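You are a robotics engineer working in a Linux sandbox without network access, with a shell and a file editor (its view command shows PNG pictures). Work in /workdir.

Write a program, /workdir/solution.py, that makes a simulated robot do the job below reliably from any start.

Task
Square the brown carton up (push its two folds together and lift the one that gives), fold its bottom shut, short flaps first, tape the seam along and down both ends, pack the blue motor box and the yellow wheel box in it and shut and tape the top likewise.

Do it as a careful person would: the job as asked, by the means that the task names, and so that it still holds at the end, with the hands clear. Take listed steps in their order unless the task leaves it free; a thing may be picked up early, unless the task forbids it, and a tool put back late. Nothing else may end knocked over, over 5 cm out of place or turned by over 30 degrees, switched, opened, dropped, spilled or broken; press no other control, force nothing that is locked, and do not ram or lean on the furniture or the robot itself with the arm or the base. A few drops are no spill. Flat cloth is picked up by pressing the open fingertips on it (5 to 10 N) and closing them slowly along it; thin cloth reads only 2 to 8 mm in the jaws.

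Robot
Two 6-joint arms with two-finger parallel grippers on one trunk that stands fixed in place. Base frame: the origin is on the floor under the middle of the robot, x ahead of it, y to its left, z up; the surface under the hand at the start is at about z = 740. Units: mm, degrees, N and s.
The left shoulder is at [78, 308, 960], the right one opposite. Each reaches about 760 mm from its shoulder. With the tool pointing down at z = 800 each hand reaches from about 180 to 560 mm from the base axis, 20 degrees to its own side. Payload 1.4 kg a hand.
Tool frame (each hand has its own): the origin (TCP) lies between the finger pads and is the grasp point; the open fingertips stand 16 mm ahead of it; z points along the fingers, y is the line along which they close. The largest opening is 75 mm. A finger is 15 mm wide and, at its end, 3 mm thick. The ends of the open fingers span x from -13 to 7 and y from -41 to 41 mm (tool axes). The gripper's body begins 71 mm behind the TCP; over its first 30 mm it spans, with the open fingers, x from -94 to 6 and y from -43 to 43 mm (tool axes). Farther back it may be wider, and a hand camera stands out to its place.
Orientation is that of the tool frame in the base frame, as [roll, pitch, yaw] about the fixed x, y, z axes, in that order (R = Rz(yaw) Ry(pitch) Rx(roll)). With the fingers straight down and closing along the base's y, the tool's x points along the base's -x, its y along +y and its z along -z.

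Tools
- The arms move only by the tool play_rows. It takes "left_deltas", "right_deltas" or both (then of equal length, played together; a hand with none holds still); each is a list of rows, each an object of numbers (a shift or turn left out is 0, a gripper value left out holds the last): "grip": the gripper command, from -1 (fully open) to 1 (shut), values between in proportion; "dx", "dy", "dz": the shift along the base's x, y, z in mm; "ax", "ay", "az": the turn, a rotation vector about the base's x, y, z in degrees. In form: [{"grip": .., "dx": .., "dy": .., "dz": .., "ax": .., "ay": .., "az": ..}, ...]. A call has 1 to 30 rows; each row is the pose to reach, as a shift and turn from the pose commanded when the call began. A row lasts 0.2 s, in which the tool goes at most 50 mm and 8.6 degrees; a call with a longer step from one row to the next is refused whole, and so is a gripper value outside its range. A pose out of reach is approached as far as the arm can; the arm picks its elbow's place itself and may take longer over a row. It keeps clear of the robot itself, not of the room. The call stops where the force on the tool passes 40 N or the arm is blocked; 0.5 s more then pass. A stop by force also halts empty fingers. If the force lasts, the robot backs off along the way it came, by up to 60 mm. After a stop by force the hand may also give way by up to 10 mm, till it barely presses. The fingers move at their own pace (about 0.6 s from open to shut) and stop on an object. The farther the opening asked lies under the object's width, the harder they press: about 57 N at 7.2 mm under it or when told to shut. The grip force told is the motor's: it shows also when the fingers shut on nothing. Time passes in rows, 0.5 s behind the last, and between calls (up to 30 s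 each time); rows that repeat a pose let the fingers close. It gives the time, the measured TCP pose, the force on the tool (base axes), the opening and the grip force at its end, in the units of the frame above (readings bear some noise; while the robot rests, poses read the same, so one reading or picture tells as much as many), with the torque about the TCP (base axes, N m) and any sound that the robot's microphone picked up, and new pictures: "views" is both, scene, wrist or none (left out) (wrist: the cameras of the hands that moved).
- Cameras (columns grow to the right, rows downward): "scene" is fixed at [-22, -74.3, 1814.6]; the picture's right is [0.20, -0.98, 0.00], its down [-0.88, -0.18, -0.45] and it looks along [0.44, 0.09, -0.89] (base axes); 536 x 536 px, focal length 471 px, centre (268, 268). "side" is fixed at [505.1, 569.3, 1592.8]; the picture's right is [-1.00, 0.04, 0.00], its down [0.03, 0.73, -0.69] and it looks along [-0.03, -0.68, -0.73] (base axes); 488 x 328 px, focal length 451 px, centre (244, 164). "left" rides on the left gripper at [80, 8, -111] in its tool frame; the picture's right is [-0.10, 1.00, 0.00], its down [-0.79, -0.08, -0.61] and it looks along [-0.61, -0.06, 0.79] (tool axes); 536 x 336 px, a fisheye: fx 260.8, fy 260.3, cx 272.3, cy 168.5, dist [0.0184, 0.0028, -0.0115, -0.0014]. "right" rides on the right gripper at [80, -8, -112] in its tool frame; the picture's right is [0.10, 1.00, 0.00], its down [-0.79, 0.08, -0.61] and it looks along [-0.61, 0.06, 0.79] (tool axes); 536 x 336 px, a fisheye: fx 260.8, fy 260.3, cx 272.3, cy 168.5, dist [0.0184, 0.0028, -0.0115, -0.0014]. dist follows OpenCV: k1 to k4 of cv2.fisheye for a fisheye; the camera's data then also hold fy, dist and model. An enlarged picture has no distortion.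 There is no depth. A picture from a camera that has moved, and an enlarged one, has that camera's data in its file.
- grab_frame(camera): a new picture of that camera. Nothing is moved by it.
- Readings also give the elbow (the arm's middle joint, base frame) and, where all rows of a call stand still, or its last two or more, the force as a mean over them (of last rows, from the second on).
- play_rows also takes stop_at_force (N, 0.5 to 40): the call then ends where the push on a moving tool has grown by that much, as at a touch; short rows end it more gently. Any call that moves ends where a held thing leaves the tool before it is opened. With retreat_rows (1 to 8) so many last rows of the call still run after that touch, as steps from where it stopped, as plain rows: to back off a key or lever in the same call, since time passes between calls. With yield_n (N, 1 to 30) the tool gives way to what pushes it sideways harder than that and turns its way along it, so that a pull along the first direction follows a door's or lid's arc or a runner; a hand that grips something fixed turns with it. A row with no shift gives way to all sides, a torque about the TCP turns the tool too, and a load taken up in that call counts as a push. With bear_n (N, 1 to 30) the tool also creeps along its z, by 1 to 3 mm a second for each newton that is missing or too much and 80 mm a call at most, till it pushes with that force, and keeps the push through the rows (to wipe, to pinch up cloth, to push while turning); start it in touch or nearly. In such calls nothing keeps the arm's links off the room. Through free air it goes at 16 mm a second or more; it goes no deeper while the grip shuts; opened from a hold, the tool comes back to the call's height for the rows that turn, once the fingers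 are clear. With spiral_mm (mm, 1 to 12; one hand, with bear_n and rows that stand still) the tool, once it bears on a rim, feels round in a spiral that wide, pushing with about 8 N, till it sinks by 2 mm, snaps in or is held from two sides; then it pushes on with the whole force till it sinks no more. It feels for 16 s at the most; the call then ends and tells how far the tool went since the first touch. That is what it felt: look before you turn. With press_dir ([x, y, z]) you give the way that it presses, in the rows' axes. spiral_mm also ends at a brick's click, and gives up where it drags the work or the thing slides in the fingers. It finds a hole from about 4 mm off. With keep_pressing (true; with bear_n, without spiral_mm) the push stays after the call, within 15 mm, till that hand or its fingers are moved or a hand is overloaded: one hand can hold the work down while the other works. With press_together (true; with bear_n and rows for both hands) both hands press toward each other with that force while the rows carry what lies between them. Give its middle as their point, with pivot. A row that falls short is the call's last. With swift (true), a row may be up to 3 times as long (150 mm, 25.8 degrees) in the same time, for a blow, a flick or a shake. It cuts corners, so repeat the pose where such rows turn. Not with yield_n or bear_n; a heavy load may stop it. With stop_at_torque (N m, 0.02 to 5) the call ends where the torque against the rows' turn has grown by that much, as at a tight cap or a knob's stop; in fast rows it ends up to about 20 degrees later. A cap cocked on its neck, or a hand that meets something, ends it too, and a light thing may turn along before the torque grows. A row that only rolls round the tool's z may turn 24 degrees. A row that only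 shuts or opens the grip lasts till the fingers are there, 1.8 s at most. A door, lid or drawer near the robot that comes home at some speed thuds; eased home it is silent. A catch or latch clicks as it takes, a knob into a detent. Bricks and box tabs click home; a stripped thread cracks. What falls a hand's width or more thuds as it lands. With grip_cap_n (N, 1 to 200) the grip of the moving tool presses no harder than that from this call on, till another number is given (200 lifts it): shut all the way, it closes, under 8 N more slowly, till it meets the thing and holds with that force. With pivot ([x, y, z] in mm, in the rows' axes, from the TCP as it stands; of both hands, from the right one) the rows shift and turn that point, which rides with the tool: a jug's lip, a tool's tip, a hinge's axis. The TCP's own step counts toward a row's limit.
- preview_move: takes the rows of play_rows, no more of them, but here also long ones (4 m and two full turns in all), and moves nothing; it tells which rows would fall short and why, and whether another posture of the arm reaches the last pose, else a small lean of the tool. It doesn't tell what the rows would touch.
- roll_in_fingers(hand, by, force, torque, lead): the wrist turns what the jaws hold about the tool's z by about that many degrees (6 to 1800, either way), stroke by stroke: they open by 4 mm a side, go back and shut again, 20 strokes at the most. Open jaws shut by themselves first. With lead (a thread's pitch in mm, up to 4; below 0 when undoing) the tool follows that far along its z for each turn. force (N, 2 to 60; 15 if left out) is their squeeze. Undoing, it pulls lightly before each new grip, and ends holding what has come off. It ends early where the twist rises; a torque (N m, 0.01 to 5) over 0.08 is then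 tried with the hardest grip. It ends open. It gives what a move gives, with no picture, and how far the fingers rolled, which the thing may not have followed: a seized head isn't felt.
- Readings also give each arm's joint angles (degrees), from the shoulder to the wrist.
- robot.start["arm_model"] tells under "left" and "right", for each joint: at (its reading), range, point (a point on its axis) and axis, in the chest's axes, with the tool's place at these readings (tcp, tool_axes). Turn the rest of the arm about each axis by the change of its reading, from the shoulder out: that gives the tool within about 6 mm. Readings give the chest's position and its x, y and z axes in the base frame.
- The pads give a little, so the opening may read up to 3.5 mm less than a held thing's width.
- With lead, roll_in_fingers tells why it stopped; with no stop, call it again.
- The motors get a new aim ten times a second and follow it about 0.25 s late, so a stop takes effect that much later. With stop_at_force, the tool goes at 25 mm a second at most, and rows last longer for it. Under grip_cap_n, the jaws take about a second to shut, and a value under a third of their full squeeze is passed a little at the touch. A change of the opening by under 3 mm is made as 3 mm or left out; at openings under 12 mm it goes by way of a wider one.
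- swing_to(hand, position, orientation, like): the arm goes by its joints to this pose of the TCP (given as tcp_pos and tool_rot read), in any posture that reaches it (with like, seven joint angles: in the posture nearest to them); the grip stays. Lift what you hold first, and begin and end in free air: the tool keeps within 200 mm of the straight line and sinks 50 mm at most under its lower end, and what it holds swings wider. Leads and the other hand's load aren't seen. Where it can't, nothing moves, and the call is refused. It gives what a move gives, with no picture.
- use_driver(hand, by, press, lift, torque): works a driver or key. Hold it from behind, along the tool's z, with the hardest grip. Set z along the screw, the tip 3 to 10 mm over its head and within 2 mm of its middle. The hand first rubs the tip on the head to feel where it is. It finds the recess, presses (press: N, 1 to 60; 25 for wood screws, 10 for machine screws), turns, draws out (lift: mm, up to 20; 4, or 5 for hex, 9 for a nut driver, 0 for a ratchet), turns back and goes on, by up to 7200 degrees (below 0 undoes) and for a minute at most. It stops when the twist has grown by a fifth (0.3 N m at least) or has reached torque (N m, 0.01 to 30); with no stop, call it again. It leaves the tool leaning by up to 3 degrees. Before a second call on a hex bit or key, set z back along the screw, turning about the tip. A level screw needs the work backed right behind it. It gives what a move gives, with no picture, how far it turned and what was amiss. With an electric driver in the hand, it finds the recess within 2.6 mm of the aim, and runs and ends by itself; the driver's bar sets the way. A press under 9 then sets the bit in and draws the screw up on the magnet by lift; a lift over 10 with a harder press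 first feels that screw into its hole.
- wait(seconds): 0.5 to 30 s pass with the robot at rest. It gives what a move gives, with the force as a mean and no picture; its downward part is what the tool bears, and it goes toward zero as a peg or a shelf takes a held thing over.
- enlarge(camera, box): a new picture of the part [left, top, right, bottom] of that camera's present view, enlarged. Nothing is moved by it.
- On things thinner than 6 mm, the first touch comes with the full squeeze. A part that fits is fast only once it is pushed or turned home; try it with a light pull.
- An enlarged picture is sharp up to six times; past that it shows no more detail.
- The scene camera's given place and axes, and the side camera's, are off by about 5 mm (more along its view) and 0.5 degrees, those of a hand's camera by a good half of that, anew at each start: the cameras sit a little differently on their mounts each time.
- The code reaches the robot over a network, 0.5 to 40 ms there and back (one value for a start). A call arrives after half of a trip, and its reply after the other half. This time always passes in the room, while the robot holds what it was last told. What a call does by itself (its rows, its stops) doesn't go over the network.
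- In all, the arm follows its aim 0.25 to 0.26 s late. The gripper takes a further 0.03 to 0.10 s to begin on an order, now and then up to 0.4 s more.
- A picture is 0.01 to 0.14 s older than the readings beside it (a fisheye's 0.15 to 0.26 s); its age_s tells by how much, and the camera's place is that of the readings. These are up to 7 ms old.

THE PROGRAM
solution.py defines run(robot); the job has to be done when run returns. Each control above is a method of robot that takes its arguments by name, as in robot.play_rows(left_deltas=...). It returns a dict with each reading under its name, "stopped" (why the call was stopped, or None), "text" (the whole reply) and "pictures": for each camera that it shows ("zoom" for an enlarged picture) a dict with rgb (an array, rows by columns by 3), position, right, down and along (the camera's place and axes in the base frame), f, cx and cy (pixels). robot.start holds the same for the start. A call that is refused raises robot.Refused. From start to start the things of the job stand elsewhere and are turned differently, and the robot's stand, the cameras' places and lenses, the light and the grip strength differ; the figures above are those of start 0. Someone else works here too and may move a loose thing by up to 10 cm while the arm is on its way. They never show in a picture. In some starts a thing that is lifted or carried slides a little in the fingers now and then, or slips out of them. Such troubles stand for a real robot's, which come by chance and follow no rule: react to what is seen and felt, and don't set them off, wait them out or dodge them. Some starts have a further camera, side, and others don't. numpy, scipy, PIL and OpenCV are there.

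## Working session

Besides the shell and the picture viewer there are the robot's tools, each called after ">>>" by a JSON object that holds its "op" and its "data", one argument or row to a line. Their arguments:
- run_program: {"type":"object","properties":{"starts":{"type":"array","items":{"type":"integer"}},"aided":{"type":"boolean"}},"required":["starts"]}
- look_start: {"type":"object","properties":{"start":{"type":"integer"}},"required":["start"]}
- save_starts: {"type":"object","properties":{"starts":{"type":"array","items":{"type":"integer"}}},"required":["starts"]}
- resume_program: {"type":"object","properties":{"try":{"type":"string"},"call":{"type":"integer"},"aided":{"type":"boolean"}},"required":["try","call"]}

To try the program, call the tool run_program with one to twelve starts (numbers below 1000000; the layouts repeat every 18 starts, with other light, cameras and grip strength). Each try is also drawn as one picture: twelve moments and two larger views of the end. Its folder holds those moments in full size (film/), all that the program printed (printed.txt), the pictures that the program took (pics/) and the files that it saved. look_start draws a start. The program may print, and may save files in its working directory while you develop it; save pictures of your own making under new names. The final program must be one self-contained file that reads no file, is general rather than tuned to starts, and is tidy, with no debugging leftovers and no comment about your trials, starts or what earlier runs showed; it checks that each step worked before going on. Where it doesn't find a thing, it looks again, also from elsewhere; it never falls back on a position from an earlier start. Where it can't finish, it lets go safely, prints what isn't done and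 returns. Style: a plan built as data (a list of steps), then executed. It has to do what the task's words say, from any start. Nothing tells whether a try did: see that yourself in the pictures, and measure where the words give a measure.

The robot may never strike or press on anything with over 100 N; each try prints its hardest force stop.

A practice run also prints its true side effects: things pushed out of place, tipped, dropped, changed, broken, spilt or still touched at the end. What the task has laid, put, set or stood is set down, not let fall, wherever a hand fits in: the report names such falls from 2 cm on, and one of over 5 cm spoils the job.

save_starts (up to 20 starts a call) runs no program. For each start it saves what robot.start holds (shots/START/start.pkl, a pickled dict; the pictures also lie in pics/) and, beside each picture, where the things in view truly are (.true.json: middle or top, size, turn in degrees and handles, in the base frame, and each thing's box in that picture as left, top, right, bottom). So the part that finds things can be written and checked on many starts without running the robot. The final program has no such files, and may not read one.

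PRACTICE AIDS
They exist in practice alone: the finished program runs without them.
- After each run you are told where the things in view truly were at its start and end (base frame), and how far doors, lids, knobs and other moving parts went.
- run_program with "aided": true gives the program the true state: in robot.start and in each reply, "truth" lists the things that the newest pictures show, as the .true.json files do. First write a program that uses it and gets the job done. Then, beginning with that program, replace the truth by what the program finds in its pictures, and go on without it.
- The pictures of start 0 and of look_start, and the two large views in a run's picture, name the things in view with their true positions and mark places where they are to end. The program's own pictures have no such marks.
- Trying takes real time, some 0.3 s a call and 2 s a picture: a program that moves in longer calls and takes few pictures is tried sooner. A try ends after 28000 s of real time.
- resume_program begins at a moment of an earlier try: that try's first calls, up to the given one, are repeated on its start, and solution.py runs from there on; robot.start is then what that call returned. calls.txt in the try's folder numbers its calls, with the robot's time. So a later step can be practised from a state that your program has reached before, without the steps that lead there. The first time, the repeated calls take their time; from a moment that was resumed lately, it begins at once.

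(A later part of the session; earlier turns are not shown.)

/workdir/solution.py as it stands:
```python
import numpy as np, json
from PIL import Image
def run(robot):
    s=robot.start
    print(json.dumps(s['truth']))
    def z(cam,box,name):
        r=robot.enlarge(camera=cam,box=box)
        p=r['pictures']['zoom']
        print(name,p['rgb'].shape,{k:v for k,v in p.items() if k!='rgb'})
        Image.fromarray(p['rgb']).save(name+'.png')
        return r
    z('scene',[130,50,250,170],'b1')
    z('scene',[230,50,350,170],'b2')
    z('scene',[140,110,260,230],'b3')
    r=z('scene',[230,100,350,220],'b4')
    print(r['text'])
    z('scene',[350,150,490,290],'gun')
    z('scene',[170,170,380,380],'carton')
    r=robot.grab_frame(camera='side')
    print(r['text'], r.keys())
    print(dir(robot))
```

View /workdir/v/a.png

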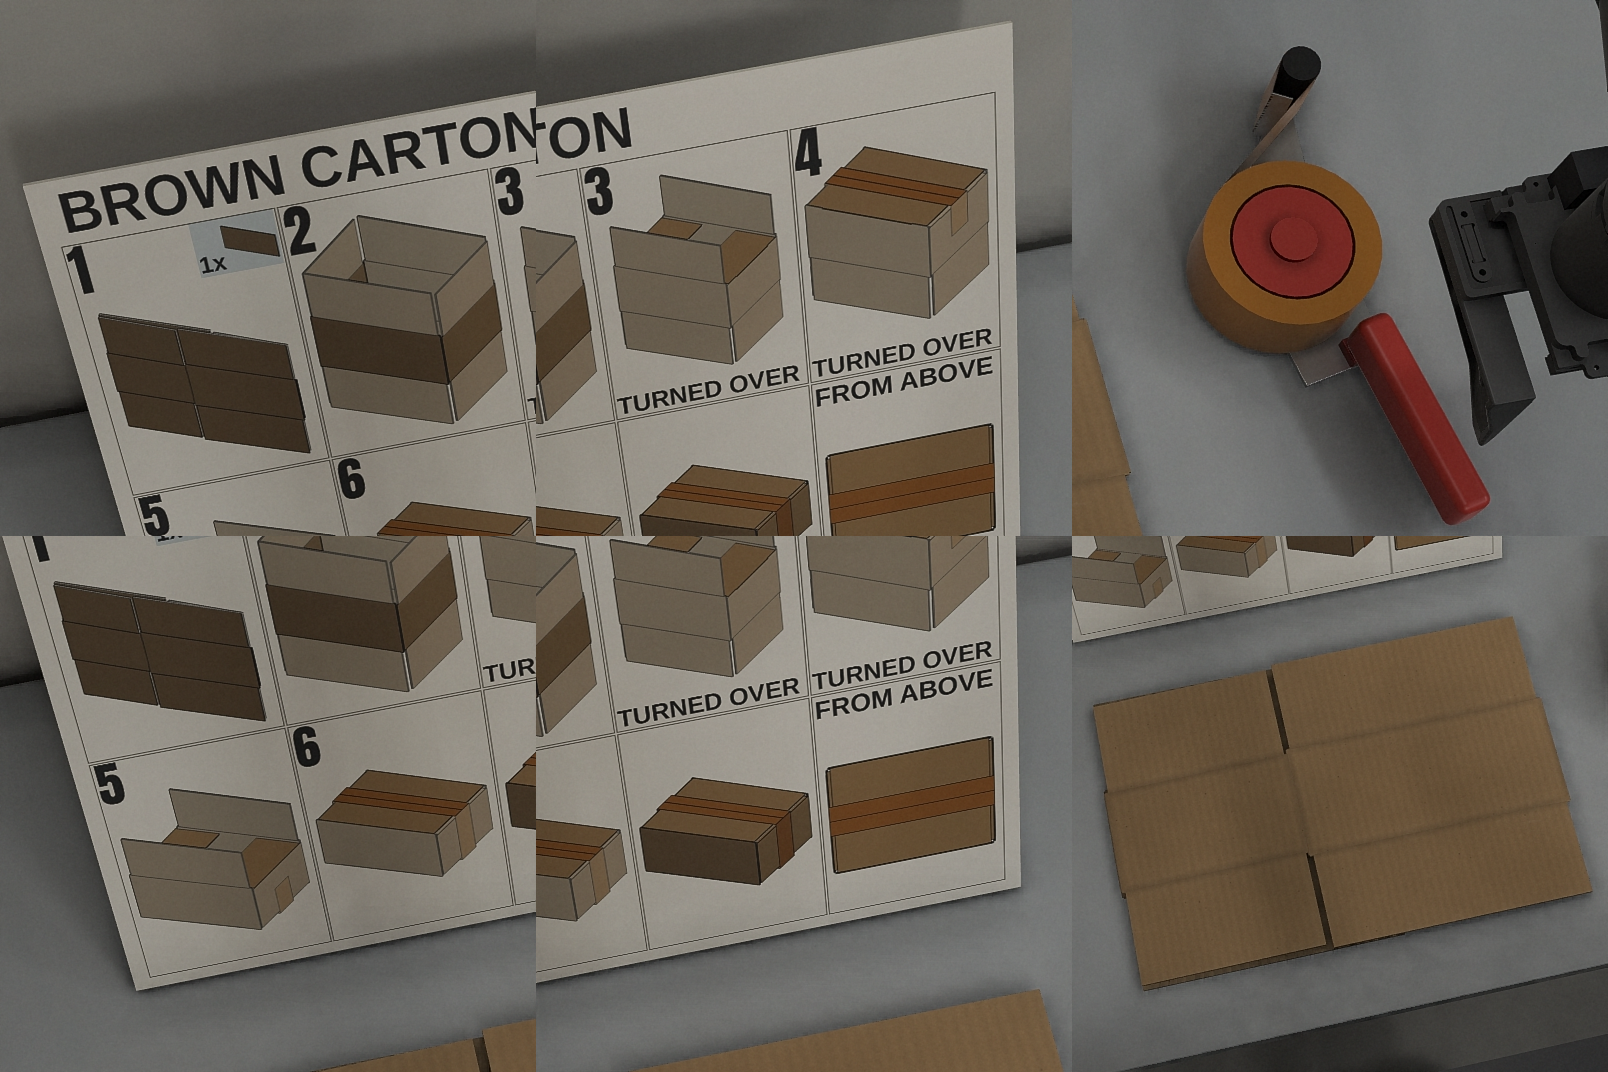

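```bash
cd /workdir
cat > dev/kin.py <<'E'
import math
import numpy as np
from scipy.spatial.transform import Rotation

D2R = math.pi / 180
UP = np.array([0.0, 0.0, 1.0])


def vec(*a):
    return np.array(a, float)


def unit(v):
    v = np.asarray(v, float)
    return v / (np.linalg.norm(v) + 1e-12)


def rot(axis, deg):
    x, y, z = unit(axis)
    c, s = math.cos(deg * D2R), math.sin(deg * D2R)
    k = 1 - c
    return np.array([[c + x * x * k, x * y * k - z * s, x * z * k + y * s],
                     [y * x * k + z * s, c + y * y * k, y * z * k - x * s],
                     [z * x * k - y * s, z * y * k + x * s, c + z * z * k]])


def rotvec(R):
    return Rotation.from_matrix(R).as_rotvec() / D2R


def from_rotvec(v):
    return Rotation.from_rotvec(np.asarray(v, float) * D2R).as_matrix()


def from_rpy(a):
    return Rotation.from_euler('xyz', a, degrees=True).as_matrix()


def to_rpy(R):
    return Rotation.from_matrix(R).as_euler('xyz', degrees=True)


def axes(z, x):
    """Tool orientation with the fingers along z and the camera side towards x."""
    z = unit(z)
    x = unit(np.asarray(x, float) - z * np.dot(x, z))
    return np.column_stack([x, np.cross(z, x), z])


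SIDE = {'left': 1.0, 'right': -1.0}
LO = vec(-148, -88, 2, -88, 2, -118)
HI = vec(173, 118, 175, 88, 178, 118)
L_UP, L_FORE, A_FORE, L_WRIST, L_TOOL, X_TOOL = 264.0, 252.2, 13.76, 74.0, 166.1, 44.5


def fk(hand, q, links=False):
    s = SIDE[hand]
    az = -s * q[0] * D2R
    r = vec(math.cos(az), math.sin(az), 0)
    t = vec(-math.sin(az), math.cos(az), 0)
    d = lambda a: r * math.sin(a * D2R) + UP * math.cos(a * D2R)
    sh = vec(60, 300 * s, 960) + 20 * r
    el = sh + L_UP * d(q[1])
    w1 = el + L_FORE * d(q[1] + q[2] - A_FORE)
    p = q[1] + q[2] + q[3]
    w2 = w1 + L_WRIST * d(p)
    R = np.column_stack([d(p + 90), t, d(p)])
    R = R @ rot((1, 0, 0), -s * (q[4] - 90)) @ rot((0, 0, 1), -s * q[5])
    tcp = w2 + R @ vec(X_TOOL, 0, L_TOOL)
    return (tcp, R, [sh, el, w1, w2]) if links else (tcp, R)


def ik(hand, p, R):
    """Joint angles (elbow up) for a tool pose and their least distance from a limit, in degrees."""
    s = SIDE[hand]
    w2 = p - R @ vec(X_TOOL, 0, L_TOOL) - vec(60, 300 * s, 960)
    az = math.atan2(w2[1], w2[0])
    r = vec(math.cos(az), math.sin(az), 0)
    t = vec(-math.sin(az), math.cos(az), 0)
    z = R[:, 2]
    lat = math.asin(max(-1, min(1, z @ t))) / D2R
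    pitch = math.atan2(z @ r, z[2]) / D2R % 360
    rad = w2 @ r - 20 - L_WRIST * math.sin(pitch * D2R)
    h = w2[2] - L_WRIST * math.cos(pitch * D2R)
    dist = math.hypot(rad, h)
    c = (dist ** 2 - L_UP ** 2 - L_FORE ** 2) / (2 * L_UP * L_FORE)
    bend = math.acos(max(-1, min(1, c)))
    q1 = (math.atan2(rad, h) - math.atan2(L_FORE * math.sin(bend), L_UP + L_FORE * math.cos(bend))) / D2R
    q2 = bend / D2R + A_FORE
    xn = r * math.cos(pitch * D2R) - UP * math.sin(pitch * D2R)
    roll = math.atan2(np.cross(xn, R[:, 0]) @ z, xn @ R[:, 0]) / D2R
    q = vec(-s * az / D2R, q1, q2, pitch - q1 - q2, 90 + s * lat, -s * roll)
    margin = min((q - LO).min(), (HI - q).min(), (L_UP + L_FORE - dist) * 0.6)
    return q, margin
E
cat > dev/t_kin.py <<'E'
import sys; sys.path.insert(0,'dev')
from kin import *
import pickle
np.set_printoptions(precision=1,suppress=True)
for i in [0,1,3,17]:
    s=pickle.load(open(f'shots/{i}/start.pkl','rb'))
    for h in SIDE:
        q=np.delete(s[h+'_joint angles'],2)
        p,R=fk(h,q)
        print(h,q,p-s[h+'_tcp_pos'],rotvec(R@from_rpy(s[h+'_tool_rot']).T),ik(h,np.array(s[h+'_tcp_pos']),from_rpy(s[h+'_tool_rot']))[0]-q)
E
python3 dev/t_kin.py
```

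```text
left [-25.    5.9 102.6  71.5  90.4 -24.8] [-0.4  0.3  0.5] [ 0.1 -0.   0. ] [ 0.1  0.1  0.  -0.1 -0.   0.1]
right [-41.8   3.2  98.2  78.3  90.3 -41.7] [-0.3  0.3  0.3] [-0. -0. -0.] [-0.   0.1 -0.1 -0.  -0.  -0. ]
left [-18.2   6.   95.5  78.5  90.5 -18.1] [-0.6 -0.   0.2] [-0.   0.1  0. ] [ 0.   0.1 -0.  -0.1  0.   0. ]
right [11.7  7.7 88.9 83.4 89.8 11.6] [-0.7  0.3  0.2] [-0.  0.  0.] [-0.1  0.1 -0.1 -0.1  0.  -0.1]
left [-16.1   9.1  83.6  87.3  90.2 -16.2] [-0.6  0.2  0.7] [-0. -0.  0.] [ 0.1  0.1  0.  -0.1  0.   0.1]
right [-11.3   6.8 101.9  71.3  90.4 -11.1] [-0.8 -0.1  0.1] [ 0.   0.1 -0. ] [ 0.   0.1 -0.1 -0.1 -0.   0. ]
left [ -1.8  -8.5 116.4  72.2  90.   -1.9] [-0.4  0.1  0.6] [-0. -0.  0.] [ 0.   0.1  0.  -0.1  0.   0. ]
right [49.1 27.1 74.8 78.  89.9 48.9] [-0.7 -0.2  0.2] [-0.1  0.   0. ] [-0.1  0.1 -0.1 -0.1 -0.  -0.1]
```

>>> {"op": "save_starts", "data": {
  "starts": [18,19,20,21,22,23,24,25,26,27,28,29,30,31,32,33,34,35]
}}

```text
shots/18: start.pkl, pics/000_scene.true.json, pics/000_right.true.json, pics/000_left.true.json, pics/000_side.true.json
shots/19: start.pkl, pics/000_scene.true.json, pics/000_right.true.json, pics/000_left.true.json, pics/000_side.true.json
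shots/20: start.pkl, pics/000_scene.true.json, pics/000_right.true.json, pics/000_left.true.json, pics/000_side.true.json
shots/21: start.pkl, pics/000_scene.true.json, pics/000_right.true.json, pics/000_left.true.json, pics/000_side.true.json
shots/22: start.pkl, pics/000_scene.true.json, pics/000_right.true.json, pics/000_left.true.json, pics/000_side.true.json
shots/23: start.pkl, pics/000_scene.true.json, pics/000_right.true.json, pics/000_left.true.json, pics/000_side.true.json
shots/24: start.pkl, pics/000_scene.true.json, pics/000_right.true.json, pics/000_left.true.json, pics/000_side.true.json
shots/25: start.pkl, pics/000_scene.true.json, pics/000_right.true.json, pics/000_left.true.json, pics/000_side.true.json
shots/26: start.pkl, pics/000_scene.true.json, pics/000_right.true.json, pics/000_left.true.json, pics/000_side.true.json
shots/27: start.pkl, pics/000_scene.true.json, pics/000_right.true.json, pics/000_left.true.json, pics/000_side.true.json
shots/28: start.pkl, pics/000_scene.true.json, pics/000_right.true.json, pics/000_left.true.json, pics/000_side.true.json
shots/29: start.pkl, pics/000_scene.true.json, pics/000_right.true.json, pics/000_left.true.json, pics/000_side.true.json
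shots/30: start.pkl, pics/000_scene.true.json, pics/000_right.true.json, pics/000_left.true.json, pics/000_side.true.json
shots/31: start.pkl, pics/000_scene.true.json, pics/000_right.true.json, pics/000_left.true.json, pics/000_side.true.json
shots/32: start.pkl, pics/000_scene.true.json, pics/000_right.true.json, pics/000_left.true.json, pics/000_side.true.json
shots/33: start.pkl, pics/000_scene.true.json, pics/000_right.true.json, pics/000_left.true.json, pics/000_side.true.json
shots/34: start.pkl, pics/000_scene.true.json, pics/000_right.true.json, pics/000_left.true.json, pics/000_side.true.json
shots/35: start.pkl, pics/000_scene.true.json, pics/000_right.true.json, pics/000_left.true.json, pics/000_side.true.json
```

```bash
cd /workdir; cat > dev/t2.py <<'E'
import pickle,numpy as np,json
np.set_printoptions(precision=2,suppress=True)
for i in range(36):
    s=pickle.load(open(f'shots/{i}/start.pkl','rb'))
    T={}
    for c in s['pictures']:
        for t in json.load(open(f'shots/{i}/pics/000_{c}.true.json'))['things']: T[t['name']]=t
    p=s['pictures']['scene'];q=s['pictures']['side']
    t=T['brown carton inside']; g=T.get('red tape gun',{})
    print(i,t['top'],t['yaw'],g.get('centre'),g.get('yaw'),'|',p['position'].round(),p['f'],'|',q['position'].round(),q['f'],q['rgb'].shape[:2])
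E
python3 dev/t2.py | awk 'NR<=6 || (NR>=19 && NR<=30)'; python3 - <<'E'
import pickle,numpy as np,cv2
from PIL import Image
ims=[]
for i in range(0,18,2):
    s=pickle.load(open(f'/workdir/shots/{i}/start.pkl','rb'))
    im=cv2.resize(s['pictures']['side']['rgb'],(440,296)); cv2.putText(im,str(i),(5,25),0,1,(255,255,0),2); ims.append(im)
Image.fromarray(np.vstack([np.hstack(ims[r*3:r*3+3]) for r in range(3)])).save('/workdir/v/a.png')
E
```

```text
0 [480.0, -139.0, 828.0] -136.0 [183.0, -499.0, 769.0] -27.0 | [ -22.  -74. 1815.] 471.3 | [ 505.  569. 1593.] 450.6 (328, 488)
1 [474.0, -233.0, 828.0] -132.0 None None | [ 446.  155. 1812.] 736.3 | [1022.  -94. 1580.] 391.4 (328, 488)
2 [307.0, -173.0, 828.0] -133.0 [110.0, -522.0, 769.0] -55.0 | [ 284.  223. 1796.] 709.7 | [-392. -143. 1543.] 423.5 (328, 488)
3 [341.0, 107.0, 828.0] -109.0 [401.0, -357.0, 769.0] 24.0 | [ 146. -166. 1746.] 558.6 | [ 623.  496. 1596.] 399.7 (328, 488)
4 [219.0, -15.0, 828.0] -67.0 [371.0, -413.0, 769.0] 11.0 | [  37.   58. 1819.] 591.3 | [ 481. -525. 1629.] 352.6 (328, 488)
5 [403.0, -142.0, 828.0] -135.0 [147.0, -495.0, 769.0] -35.0 | [ 444.  450. 2079.] 736.3 | [-318. -262. 1500.] 450.6 (328, 488)
18 [480.0, -139.0, 828.0] -136.0 [183.0, -499.0, 769.0] -27.0 | [ 321.  139. 1812.] 736.3 | [ 283.  806. 1858.] 450.6 (328, 488)
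19 [474.0, -233.0, 828.0] -132.0 None None | [ 358.  224. 1790.] 718.8 | [  72. -949. 1775.] 450.6 (328, 488)
20 [307.0, -173.0, 828.0] -132.0 [110.0, -522.0, 769.0] -55.0 | [ 422.  211. 1791.] 626.1 | [  -4. -772. 1465.] 351.0 (328, 488)
21 [341.0, 107.0, 828.0] -109.0 [401.0, -357.0, 769.0] 24.0 | [  18.  -80. 1723.] 478.4 | [ 679. -531. 1479.] 419.8 (328, 488)
22 [219.0, -15.0, 828.0] -67.0 [371.0, -413.0, 769.0] 11.0 | [  10. -245. 1777.] 573.7 | [ 536. -604. 1538.] 367.3 (328, 488)
23 [403.0, -142.0, 828.0] -135.0 [147.0, -495.0, 769.0] -35.0 | [ 607.  217. 1756.] 634.4 | [-849. -183. 1285.] 450.6 (328, 488)
24 [474.0, -212.0, 828.0] -135.0 [218.0, -566.0, 769.0] -35.0 | [ 480.  175. 1818.] 736.3 | [ 317. -794. 1557.] 378.8 (328, 488)
25 [456.0, 68.0, 828.0] -86.0 [499.0, -362.0, 769.0] 10.0 | [ 491.  128. 1804.] 612.6 | [ 266. -487. 1517.] 323.1 (328, 488)
26 [368.0, -177.0, 828.0] -135.0 [112.0, -530.0, 769.0] -35.0 | [ 404.  347. 2109.] 736.3 | [-376. -142. 1517.] 396.1 (328, 488)
27 [385.0, 85.0, 828.0] -90.0 [454.0, -346.0, 769.0] 10.0 | [ 112. -126. 1775.] 537.9 | [ 685. -433. 1644.] 385.7 (328, 488)
28 [297.0, -106.0, 828.0] -135.0 [41.0, -460.0, 769.0] -35.0 | [ 204.  124. 1808.] 563.5 | [-760.  -45. 1621.] 450.6 (328, 488)
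29 [251.0, -86.0, 828.0] -130.0 [31.0, -442.0, 769.0] -47.0 | [ 119.  281. 1762.] 736.3 | [ 843.    2. 1621.] 422.8 (328, 488)
```

View /workdir/v/a.png

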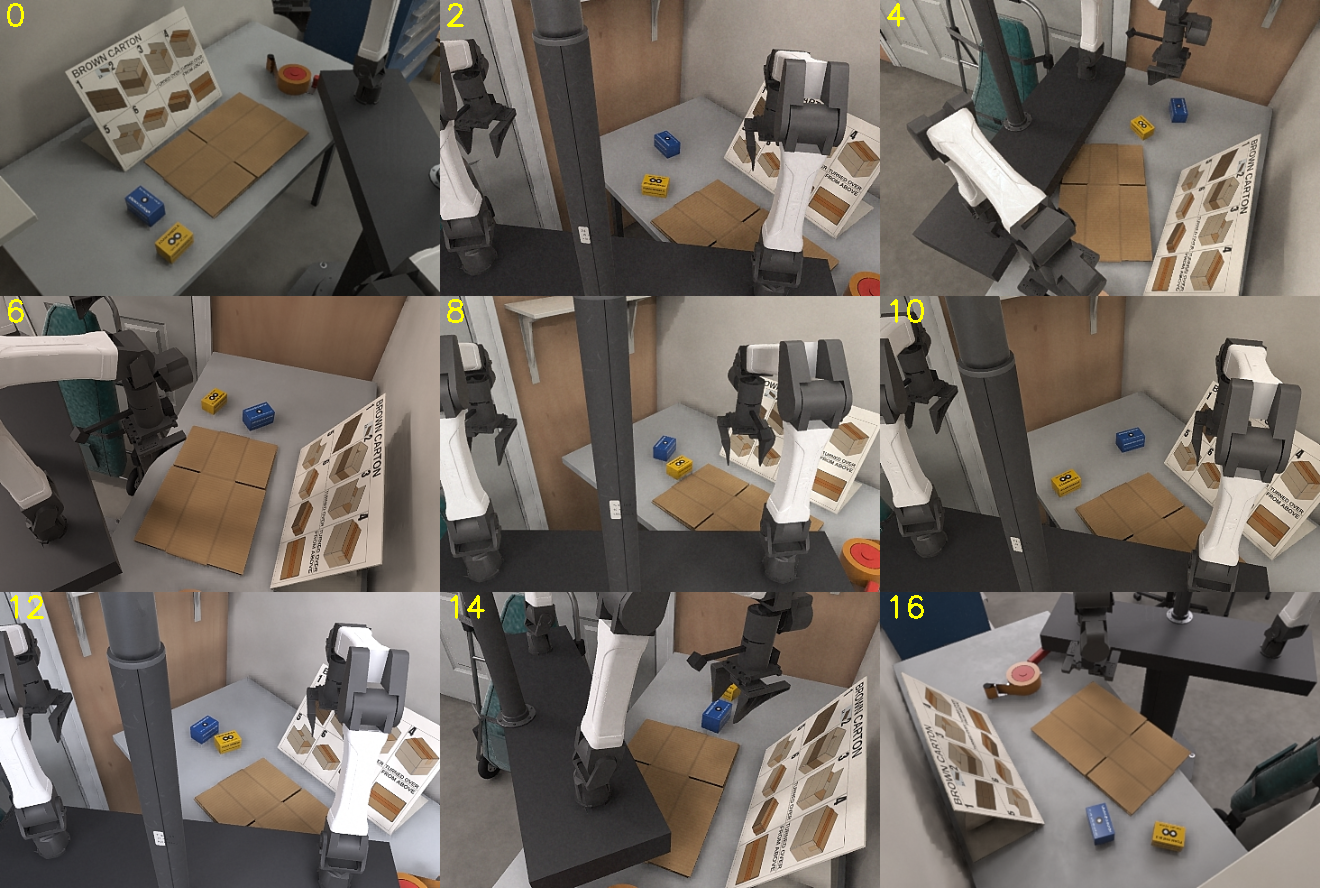

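```bash
cd /workdir; cat > dev/cam.py <<'E'
import cv2


def project(pic, pts):
    """Pixels of base-frame points in a picture, and their depth."""
    d = np.asarray(pts, float) - pic['position']
    x, y, z = d @ pic['right'], d @ pic['down'], d @ pic['along']
    if pic.get('model') == 'fisheye':
        r = np.hypot(x, y) + 1e-9
        a = np.arctan2(r, z)
        k = pic['dist']
        a = a * (1 + k[0] * a ** 2 + k[1] * a ** 4 + k[2] * a ** 6 + k[3] * a ** 8)
        x, y = x * a / r, y * a / r
    else:
        x, y = x / np.maximum(z, 1e-3), y / np.maximum(z, 1e-3)
    return np.stack([pic['cx'] + pic['f'] * x - 0.5, pic['cy'] + pic.get('fy', pic['f']) * y - 0.5], -1), z


def rays(pic, px):
    px = np.asarray(px, float)
    x = (px[..., 0] + 0.5 - pic['cx']) / pic['f']
    y = (px[..., 1] + 0.5 - pic['cy']) / pic.get('fy', pic['f'])
    z = np.ones_like(x)
    if pic.get('model') == 'fisheye':
        r = np.hypot(x, y) + 1e-9
        a, k = r.copy(), pic['dist']
        for _ in range(8):
            a = r / (1 + k[0] * a ** 2 + k[1] * a ** 4 + k[2] * a ** 6 + k[3] * a ** 8)
        x, y, z = x / r * np.sin(a), y / r * np.sin(a), np.cos(a)
    d = x[..., None] * pic['right'] + y[..., None] * pic['down'] + z[..., None] * pic['along']
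    return d / np.linalg.norm(d, axis=-1, keepdims=True)


def on_level(pic, px, z):
    d = rays(pic, px)
    return pic['position'] + d * ((z - pic['position'][2]) / d[..., 2])[..., None]


def sample(pic, pts, image=None):
    px, depth = project(pic, pts)
    px[depth <= 0] = -9
    px = px.astype(np.float32)
    return cv2.remap(pic['rgb'] if image is None else image, px[..., 0], px[..., 1], cv2.INTER_LINEAR)
E
cat > dev/dv.py <<'E'
import sys,pickle,json,glob,os
exec(open('/workdir/dev/kin.py').read()); exec(open('/workdir/dev/cam.py').read())
from PIL import Image
np.set_printoptions(precision=1,suppress=True,linewidth=170)
def start(i): return pickle.load(open(f'/workdir/shots/{i}/start.pkl','rb'))
def truth(i):
    T={}
    for j in (i,i%18,i%18+18):
        for f in glob.glob(f'/workdir/shots/{j}/pics/*.true.json'):
            for t in json.load(open(f))['things']: T.setdefault(t['name'],t)
    return T
def loadpic(path):
    p=json.load(open(path[:-4]+'.json'))
    for k in ('position','right','down','along','dist'):
        if k in p: p[k]=np.array(p[k])
    p['rgb']=np.array(Image.open(path).convert('RGB')); return p
def grid(ims,n,size=None):
    if size: ims=[cv2.resize(i,size,interpolation=cv2.INTER_AREA) for i in ims]
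    h=max(i.shape[0] for i in ims); w=max(i.shape[1] for i in ims)
    ims=[np.pad(i,((0,h-i.shape[0]),(0,w-i.shape[1]),(0,0))) for i in ims]
    while len(ims)%n: ims.append(ims[0]*0)
    return np.vstack([np.hstack(ims[r:r+n]) for r in range(0,len(ims),n)])
def save(im,name='a'): Image.fromarray(im).save(f'/workdir/v/{name}.png')
def label(im,t): cv2.putText(im,str(t),(5,18),0,0.6,(255,255,0),2); return im
def topview(p,z,x0=-200,x1=1000,y0=-800,y1=800,s=3.0):
    X,Y=np.meshgrid(np.arange(x1,x0,-s),np.arange(y1,y0,-s),indexing='ij')
    im=sample(p,np.stack([X,Y,X*0+z],-1)).copy()
    for x in range(int(np.ceil(x0/100))*100,x1+1,100):
        for y in range(int(np.ceil(y0/100))*100,y1+1,100):
            cv2.circle(im,(int((y1-y)/s),int((x1-x)/s)),2 if (x==0 or y==0) else 1,(255,0,0) if (x==0 or y==0) else (0,255,255),-1)
    return im
def lastrun(k=1): return sorted(glob.glob('/workdir/runs/*'),key=lambda d:int(os.path.basename(d).split('_')[0]))[-k]
E
python3 - <<'E'
exec(open('/workdir/dev/dv.py').read())
save(grid([label(topview(start(i)['pictures']['scene'],740),i) for i in [0,23,11,9,7,4,21,13,26]],3))
E
```

```text
(no output)
```

View /workdir/v/a.png

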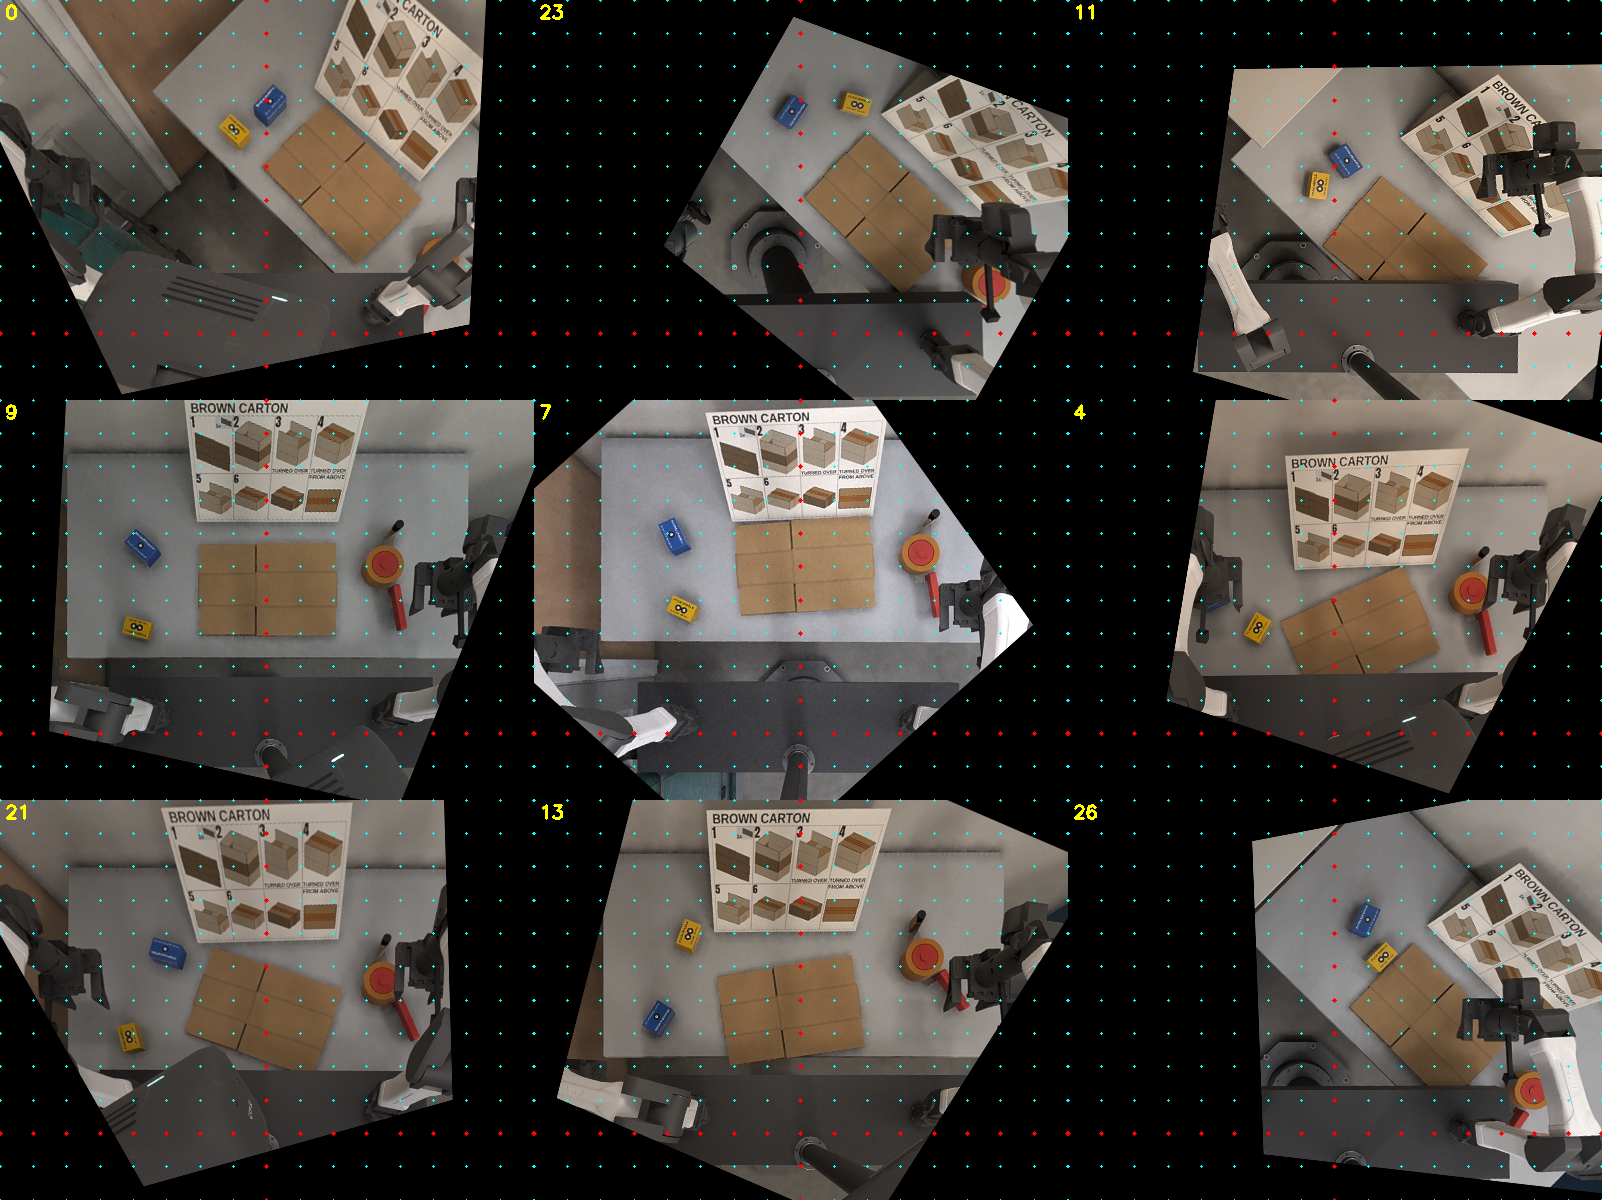

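```bash
cd /workdir; cat > dev/xb.py <<'E'
from PIL import Image
import json
np.set_printoptions(precision=1,suppress=True,linewidth=170)
class X:
    """experiment helper"""
    def __init__(s,robot,cmd=None):
        s.r=robot; s.last=dict(robot.start); s.n=0
        s.cmd={h:s.pose(h) for h in SIDE}
        if cmd: s.cmd.update(cmd)
        s.T={}
        s.tr(robot.start)
    def tr(s,r):
        for t in r.get('truth') or []: s.T[t['name']]=t
    def pose(s,h): return np.array(s.last[h+'_tcp_pos'],float),from_rpy(s.last[h+'_tool_rot'])
    def upd(s,r):
        s.last.update(r); s.tr(r); return r
    def st(s,tag,hs=('left','right')):
        o=tag
        for h in hs:
            p,R=s.pose(h)
            o+=f" |{h[0]} p{p} e{p-s.cmd[h][0]} r{rotvec(R@s.cmd[h][1].T)} F{np.array(s.last[h+'_contact_force'])} w{s.last[h+'_width']:.1f}"
        if s.last.get('stopped'): o+=' STOP '+str(s.last['stopped'])
        snd=[l for l in s.last['text'].split('\n') if 'sound' in l or 'heard' in l]
        print(o,*snd)
    def go(s,tag='',v=30,w=6,hold=0,quiet=False,**kw):
        """left/right = list of (p,R[,grip]) way points"""
        W={h:kw.pop(h) for h in SIDE if h in kw}
        W={h:(x if isinstance(x,list) else [x]) for h,x in W.items()}
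        cur={h:s.cmd[h] for h in W}; rows={h:[] for h in W}
        for k in range(max(len(x) for x in W.values())):
            T={h:x[min(k,len(x)-1)] for h,x in W.items()}
            T={h:(cur[h][0] if t[0] is None else np.array(t[0],float),cur[h][1] if t[1] is None else t[1],t[2] if len(t)>2 else None) for h,t in T.items()}
            n=max(1,*[int(np.ceil(max(np.linalg.norm(T[h][0]-cur[h][0])/v,np.linalg.norm(rotvec(T[h][1]@cur[h][1].T))/w))) for h in W])
            for h in W:
                rv=rotvec(T[h][1]@cur[h][1].T)
                for i in range(1,n+1): rows[h].append((cur[h][0]+(T[h][0]-cur[h][0])*i/n,from_rotvec(rv*i/n)@cur[h][1],T[h][2]))
                cur[h]=T[h][:2]
        for h in W: rows[h]+=[rows[h][-1]]*hold
        N=len(rows[h])
        for a in range(0,N,30):
            args={}
            for h in W:
                out=[]
                for p,R,g in rows[h][a:a+30]:
                    d=p-s.cmd[h][0]; rv=rotvec(R@s.cmd[h][1].T)
                    row=dict(zip(('dx','dy','dz','ax','ay','az'),[round(float(x),3) for x in (*d,*rv)]))
                    if g is not None: row['grip']=float(g)
                    out.append(row)
                args[h+'_deltas']=out
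            r=s.upd(s.r.play_rows(**args,**kw))
            for h in W: s.cmd[h]=rows[h][a:a+30][-1][:2]
            if r['stopped']:
                s.st(tag,W)
                for h in W: s.cmd[h]=s.pose(h)
                return r
        if not quiet: s.st(tag,W)
        return r
    def grip(s,h,g,**kw): return s.go('grip',**{h:(None,None,g)},hold=1,**kw)
    def shot(s,cam,name,at=None,size=300):
        if at is None: r=s.r.grab_frame(camera=cam); p=r['pictures'][cam]
        else:
            if cam in SIDE: c=s.r.grab_frame(camera=cam)['pictures'][cam]
            else: c=CAMS[cam]
            px,z=project(c,at); hs=size/2*c['f']/z; H,Wd=(c['rgb'].shape[:2] if 'rgb' in c else c['hw'])
            hs=min(hs,H/2-1); px=np.clip(px,[hs,hs],[Wd-hs,H-hs])
            r=s.r.enlarge(camera=cam,box=[int(px[0]-hs),int(px[1]-hs),int(px[0]+hs),int(px[1]+hs)]); p=r['pictures']['zoom']
        s.tr(r); s.n+=1
        Image.fromarray(p['rgb']).save(f'x{s.n:02d}_{name}.png')
        return p
    def angles(s):
        print('   ',{k.replace('brown carton ',''):t['now'] for k,t in s.T.items() if 'now' in t},[ (k,t.get('centre'),t.get('yaw'),t.get('tilt')) for k,t in s.T.items() if k in('brown carton',)])
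def down(az,tilt=0,tdir=None):
    """fingers down, camera side towards azimuth az; tilted so that the fingers point towards tdir"""
    R=axes(-UP,(math.cos(az*D2R),math.sin(az*D2R),0))
    if tilt: R=rot((math.sin(tdir*D2R),-math.cos(tdir*D2R),0),tilt)@R
    return R
E
cat > dev/mk.sh <<'E'
#!/bin/bash
# mk.sh EXP START
cd /workdir
python3 - <<P > /tmp/cams.py
import pickle
s=pickle.load(open('shots/$2/start.pkl','rb'))
print('CAMS={')
for c in ('scene','side'):
    p=s['pictures'][c]
    print(repr(c),':dict(',','.join(f"{k}=np.array({p[k].tolist()})" for k in ('position','right','down','along')),f",f={p['f']},cx={p['cx']},cy={p['cy']},hw={p['rgb'].shape[:2]}),")
print('}')
P
cat dev/kin.py dev/cam.py /tmp/cams.py dev/xb.py dev/$1.py > solution.py
E
chmod +x dev/mk.sh
cat > dev/show.py <<'E'
exec(open('/workdir/dev/dv.py').read())
d=lastrun(); n=int(sys.argv[1]) if len(sys.argv)>1 else 3; sz=int(sys.argv[2]) if len(sys.argv)>2 else 450
fs=sorted(glob.glob(d+'/x*.png'))
if len(sys.argv)>3: fs=[fs[int(i)-1] for i in sys.argv[3].split(',')]
ims=[]
for f in fs:
    im=np.array(Image.open(f).convert('RGB')); k=sz/max(im.shape[:2]); im=cv2.resize(im,None,fx=k,fy=k,interpolation=cv2.INTER_AREA)
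    im=(255*(im/255.)**0.8).astype(np.uint8)
    ims.append(label(im,os.path.basename(f)[1:-4]))
save(grid(ims,n))
E
cat > dev/e1.py <<'E'
def run(robot):
    x=X(robot)
    r=x.go('a',right=((430,-250,900),down(90)),left=((400,100,900),down(180)),hold=2)
    print(r['text']); print(r.keys())
    x.shot('right','gun1',at=(500,-380,770),size=200)
    x.go('b',right=((520,-180,800),down(90,0,0)),hold=2)
    x.shot('right','gun2',at=(560,-380,770),size=150)
    x.shot('right','gun2w')
    x.go('c',right=[((520,-250,950),down(180)),((480,-480,950),down(-90)),((480,-500,830),down(-90))],hold=2)
    x.shot('right','gun3',at=(540,-380,770),size=170)
    x.go('d',right=[((480,-450,950),down(-90)),((480,-390,950),down(180)),((500,-390,850),down(180))],hold=2)
    x.shot('right','gun4',at=(570,-380,780),size=130)
    x.shot('scene','gripL',at=(400,100,1000),size=350)
    x.shot('side','gripL',at=(400,100,1000),size=350)
    x.go('e',right=[((500,-390,950),down(180)),((230,-490,990),down(180))],hold=2)
    x.shot('scene','gun5',at=(560,-380,780),size=170)
    x.shot('side','gun6',at=(480,-360,780),size=340)
E
dev/mk.sh e1 9
```

```text
(no output)
```

>>> {"op": "run_program", "data": {
  "starts": [9]
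}}

```text
start 9: the program ran to its end; ended at 21 s after 20 calls; force stops 1, the hardest at 40 N; side effects: none; picture: runs/004_start9/film.png
truly, at the start (base frame, mm): blue motor box middle [545.0, 365.0, 764.0], turned -132.0 degrees; brown carton inside top [385.0, 85.0, 828.0], turned -90.0 degrees; yellow wheel box middle [311.0, 380.0, 760.0], turned 75.0 degrees; red tape gun middle [454.0, -346.0, 769.0], turned 10.0 degrees; brown carton right bottom flap middle [340.0, -120.0, 745.0], turned to -0.0 degrees (shut 90.0, open 0.0); brown carton right wall middle [430.0, -120.0, 745.0], turned to 2.0 degrees (shut 90.0, open 0.0); brown carton back bottom flap middle [336.0, -85.0, 752.0], turned to 0.0 degrees (shut 90.0, open 0.0); brown carton back wall middle [430.0, -85.0, 752.0], turned to 178.0 degrees (shut 90.0, open 0.0); brown carton right top flap middle [520.0, -120.0, 745.0], turned to -0.0 degrees (shut 90.0, open 0.0); brown carton back top flap middle [524.0, -85.0, 752.0], turned to 0.0 degrees (shut 90.0, open 0.0)
truly, at the end (base frame, mm): blue motor box middle [545.0, 365.0, 764.0], turned -132.0 degrees; brown carton inside top [385.0, 85.0, 828.0], turned -90.0 degrees; yellow wheel box middle [311.0, 380.0, 760.0], turned 75.0 degrees; brown carton left wall middle [430.0, 120.0, 749.0], turned to 2.0 degrees (shut 90.0, open 0.0); brown carton left bottom flap middle [340.0, 120.0, 749.0], turned to 0.0 degrees (shut 90.0, open 0.0); brown carton front bottom flap middle [336.0, 85.0, 742.0], turned to 0.0 degrees (shut 90.0, open 0.0); red tape gun middle [452.0, -350.0, 769.0], turned 8.0 degrees; brown carton left top flap middle [520.0, 120.0, 749.0], turned to 0.0 degrees (shut 90.0, open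 0.0); brown carton front top flap middle [524.0, 85.0, 742.0], turned to 0.0 degrees (shut 90.0, open 0.0); brown carton back wall middle [430.0, -85.0, 752.0], turned to 178.0 degrees (shut 90.0, open 0.0); brown carton back bottom flap middle [336.0, -85.0, 752.0], turned to 0.0 degrees (shut 90.0, open 0.0); brown carton back top flap middle [524.0, -85.0, 752.0], turned to 0.0 degrees (shut 90.0, open 0.0); brown carton right wall middle [430.0, -120.0, 745.0], turned to 2.0 degrees (shut 90.0, open 0.0); brown carton right bottom flap middle [340.0, -120.0, 745.0], turned to -0.0 degrees (shut 90.0, open 0.0); brown carton right top flap middle [520.0, -120.0, 745.0], turned to -0.0 degrees (shut 90.0, open 0.0); leaflet middle [729.0, 0.0, 873.0], turned -90.0 degrees
truly, parts that move: brown carton right bottom flap turns from 90 (shut) to 0 (open) degrees: -0 at the start, -0 to -0 on the way, -0 at the end; brown carton right wall turns from 90 (shut) to 0 (open) degrees: 2 at the start, 2 to 2 on the way, 2 at the end; brown carton back bottom flap turns from 90 (shut) to 0 (open) degrees: 0 at the start, 0 to 0 on the way, 0 at the end; brown carton back wall turns from 90 (shut) to 0 (open) degrees: 178 at the start, 178 to 178 on the way, 178 at the end; brown carton right top flap turns from 90 (shut) to 0 (open) degrees: -0 at the start, -0 to -0 on the way, -0 at the end; brown carton back top flap turns from 90 (shut) to 0 (open) degrees: 0 at the start, 0 to 0 on the way, 0 at the end; brown carton left wall turns from 90 (shut) to 0 (open) degrees: 2 at the start, 2 to 2 on the way, 2 at the end; brown carton left bottom flap turns from 90 (shut) to 0 (open) degrees: 0 at the start, 0 to 0 on the way, 0 at the end
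a |l p[397.1  99.9 900.6] e[-2.9 -0.1  0.6] r[-0.5 -0.1 -0.1] F[-2.5  1.   0.1] w75.0 |r p[ 431.2 -249.3  899.5] e[ 1.2  0.7 -0.5] r[ 0.  -0.   0.1] F[ 1.3 -1.   0.8] w75.0
t: 4.8
left_tcp_pos: [397.1, 99.9, 900.6]
left_tool_rot: [-179.5, 0.1, 179.9]
left_contact_force: [-2.5, 1.0, 0.1]
left_mean force: [-2.95, 1.67, -0.48]
left_torque: [-0.06, -0.02, -0.02]
left_width: 75.0
left_gripper_force: 0.0
left_joint angles: [27.6, 37.0, 0.0, 73.6, 69.1, 89.6, 27.5]
left_elbow: [218.0, 217.0, 1171.0]
right_tcp_pos: [431.2, -249.3, 899.5]
right_tool_rot: [-180.0, 0.0, 90.1]
right_contact_force: [1.3, -1.0, 0.8]
right_mean force: [-3.03, -0.46, -0.25]
right_torque: [-0.03, 0.03, 0.03]
right_width: 75.0
right_gripper_force: 0.0
right_joint angles: [1.0, 23.8, 0.0, 94.1, 62.1, 90.0, 90.9]
right_elbow: [185.7, -297.9, 1202.0]
left joints allow a turn about the tool's z of: [150.0, -90.0]
right joints allow a turn about the tool's z of: [20.0, -220.0]
chest position: [-0.1, -0.0, 960.0]
chest axes: [[1.0, 0.0, 0.0], [0.0, 1.0, 0.0], [0.0, 0.0, 1.0]]
dict_keys(['stopped', 'text', 't', 'left_tcp_pos', 'left_tool_rot', 'left_contact_force', 'left_mean force', 'left_torque', 'left_width', 'left_gripper_force', 'left_joint angles', 'left_elbow', 'right_tcp_pos', 'right_tool_rot', 'right_contact_force', 'right_mean force', 'right_torque', 'right_width', 'right_gripper_force', 'right_joint angles', 'right_elbow', "left joints allow a turn about the tool's z of", "right joints allow a turn about the tool's z of", 'chest position', 'chest axes', 'pictures'])
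b |r p[ 520.5 -179.9  800.4] e[0.5 0.1 0.4] r[ 0.2 -0.1  0.2] F[-3.8 -1.5  0.1] w75.0
c |r p[ 514.1 -254.9  807.1] e[ 34.1 245.1 -22.9] r[   0.6    0.4 -114.9] F[-0.6  0.9  1.9] w75.0 STOP stopped in row 7 (right hand): the force on the tool passed its limit at 40 N (the readings are from after the stop); the commanded pose is now the measured one
d |r p[ 478.1 -406.7  946.9] e[-21.9 -16.7  96.9] r[-0.2 -0.6 22.7] F[-5.   0.3 -2.3] w75.0
e |r p[ 477.5 -406.4  948.3] e[247.5  83.6 -41.7] r[-0.2 -0.6 22.7] F[-0.8 -0.1 -0.7] w75.0
```

```bash
cd /workdir; python3 dev/show.py 3 500; cat $(ls -d runs/* | tail -1)/printed.txt
```

```text
a |l p[397.1  99.9 900.6] e[-2.9 -0.1  0.6] r[-0.5 -0.1 -0.1] F[-2.5  1.   0.1] w75.0 |r p[ 431.2 -249.3  899.5] e[ 1.2  0.7 -0.5] r[ 0.  -0.   0.1] F[ 1.3 -1.   0.8] w75.0
t: 4.8
left_tcp_pos: [397.1, 99.9, 900.6]
left_tool_rot: [-179.5, 0.1, 179.9]
left_contact_force: [-2.5, 1.0, 0.1]
left_mean force: [-2.95, 1.67, -0.48]
left_torque: [-0.06, -0.02, -0.02]
left_width: 75.0
left_gripper_force: 0.0
left_joint angles: [27.6, 37.0, 0.0, 73.6, 69.1, 89.6, 27.5]
left_elbow: [218.0, 217.0, 1171.0]
right_tcp_pos: [431.2, -249.3, 899.5]
right_tool_rot: [-180.0, 0.0, 90.1]
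right_contact_force: [1.3, -1.0, 0.8]
right_mean force: [-3.03, -0.46, -0.25]
right_torque: [-0.03, 0.03, 0.03]
right_width: 75.0
right_gripper_force: 0.0
right_joint angles: [1.0, 23.8, 0.0, 94.1, 62.1, 90.0, 90.9]
right_elbow: [185.7, -297.9, 1202.0]
left joints allow a turn about the tool's z of: [150.0, -90.0]
right joints allow a turn about the tool's z of: [20.0, -220.0]
chest position: [-0.1, -0.0, 960.0]
chest axes: [[1.0, 0.0, 0.0], [0.0, 1.0, 0.0], [0.0, 0.0, 1.0]]
dict_keys(['stopped', 'text', 't', 'left_tcp_pos', 'left_tool_rot', 'left_contact_force', 'left_mean force', 'left_torque', 'left_width', 'left_gripper_force', 'left_joint angles', 'left_elbow', 'right_tcp_pos', 'right_tool_rot', 'right_contact_force', 'right_mean force', 'right_torque', 'right_width', 'right_gripper_force', 'right_joint angles', 'right_elbow', "left joints allow a turn about the tool's z of", "right joints allow a turn about the tool's z of", 'chest position', 'chest axes', 'pictures'])
b |r p[ 520.5 -179.9  800.4] e[0.5 0.1 0.4] r[ 0.2 -0.1  0.2] F[-3.8 -1.5  0.1] w75.0
c |r p[ 514.1 -254.9  807.1] e[ 34.1 245.1 -22.9] r[   0.6    0.4 -114.9] F[-0.6  0.9  1.9] w75.0 STOP stopped in row 7 (right hand): the force on the tool passed its limit at 40 N (the readings are from after the stop); the commanded pose is now the measured one
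d |r p[ 478.1 -406.7  946.9] e[-21.9 -16.7  96.9] r[-0.2 -0.6 22.7] F[-5.   0.3 -2.3] w75.0
e |r p[ 477.5 -406.4  948.3] e[247.5  83.6 -41.7] r[-0.2 -0.6 22.7] F[-0.8 -0.1 -0.7] w75.0
```

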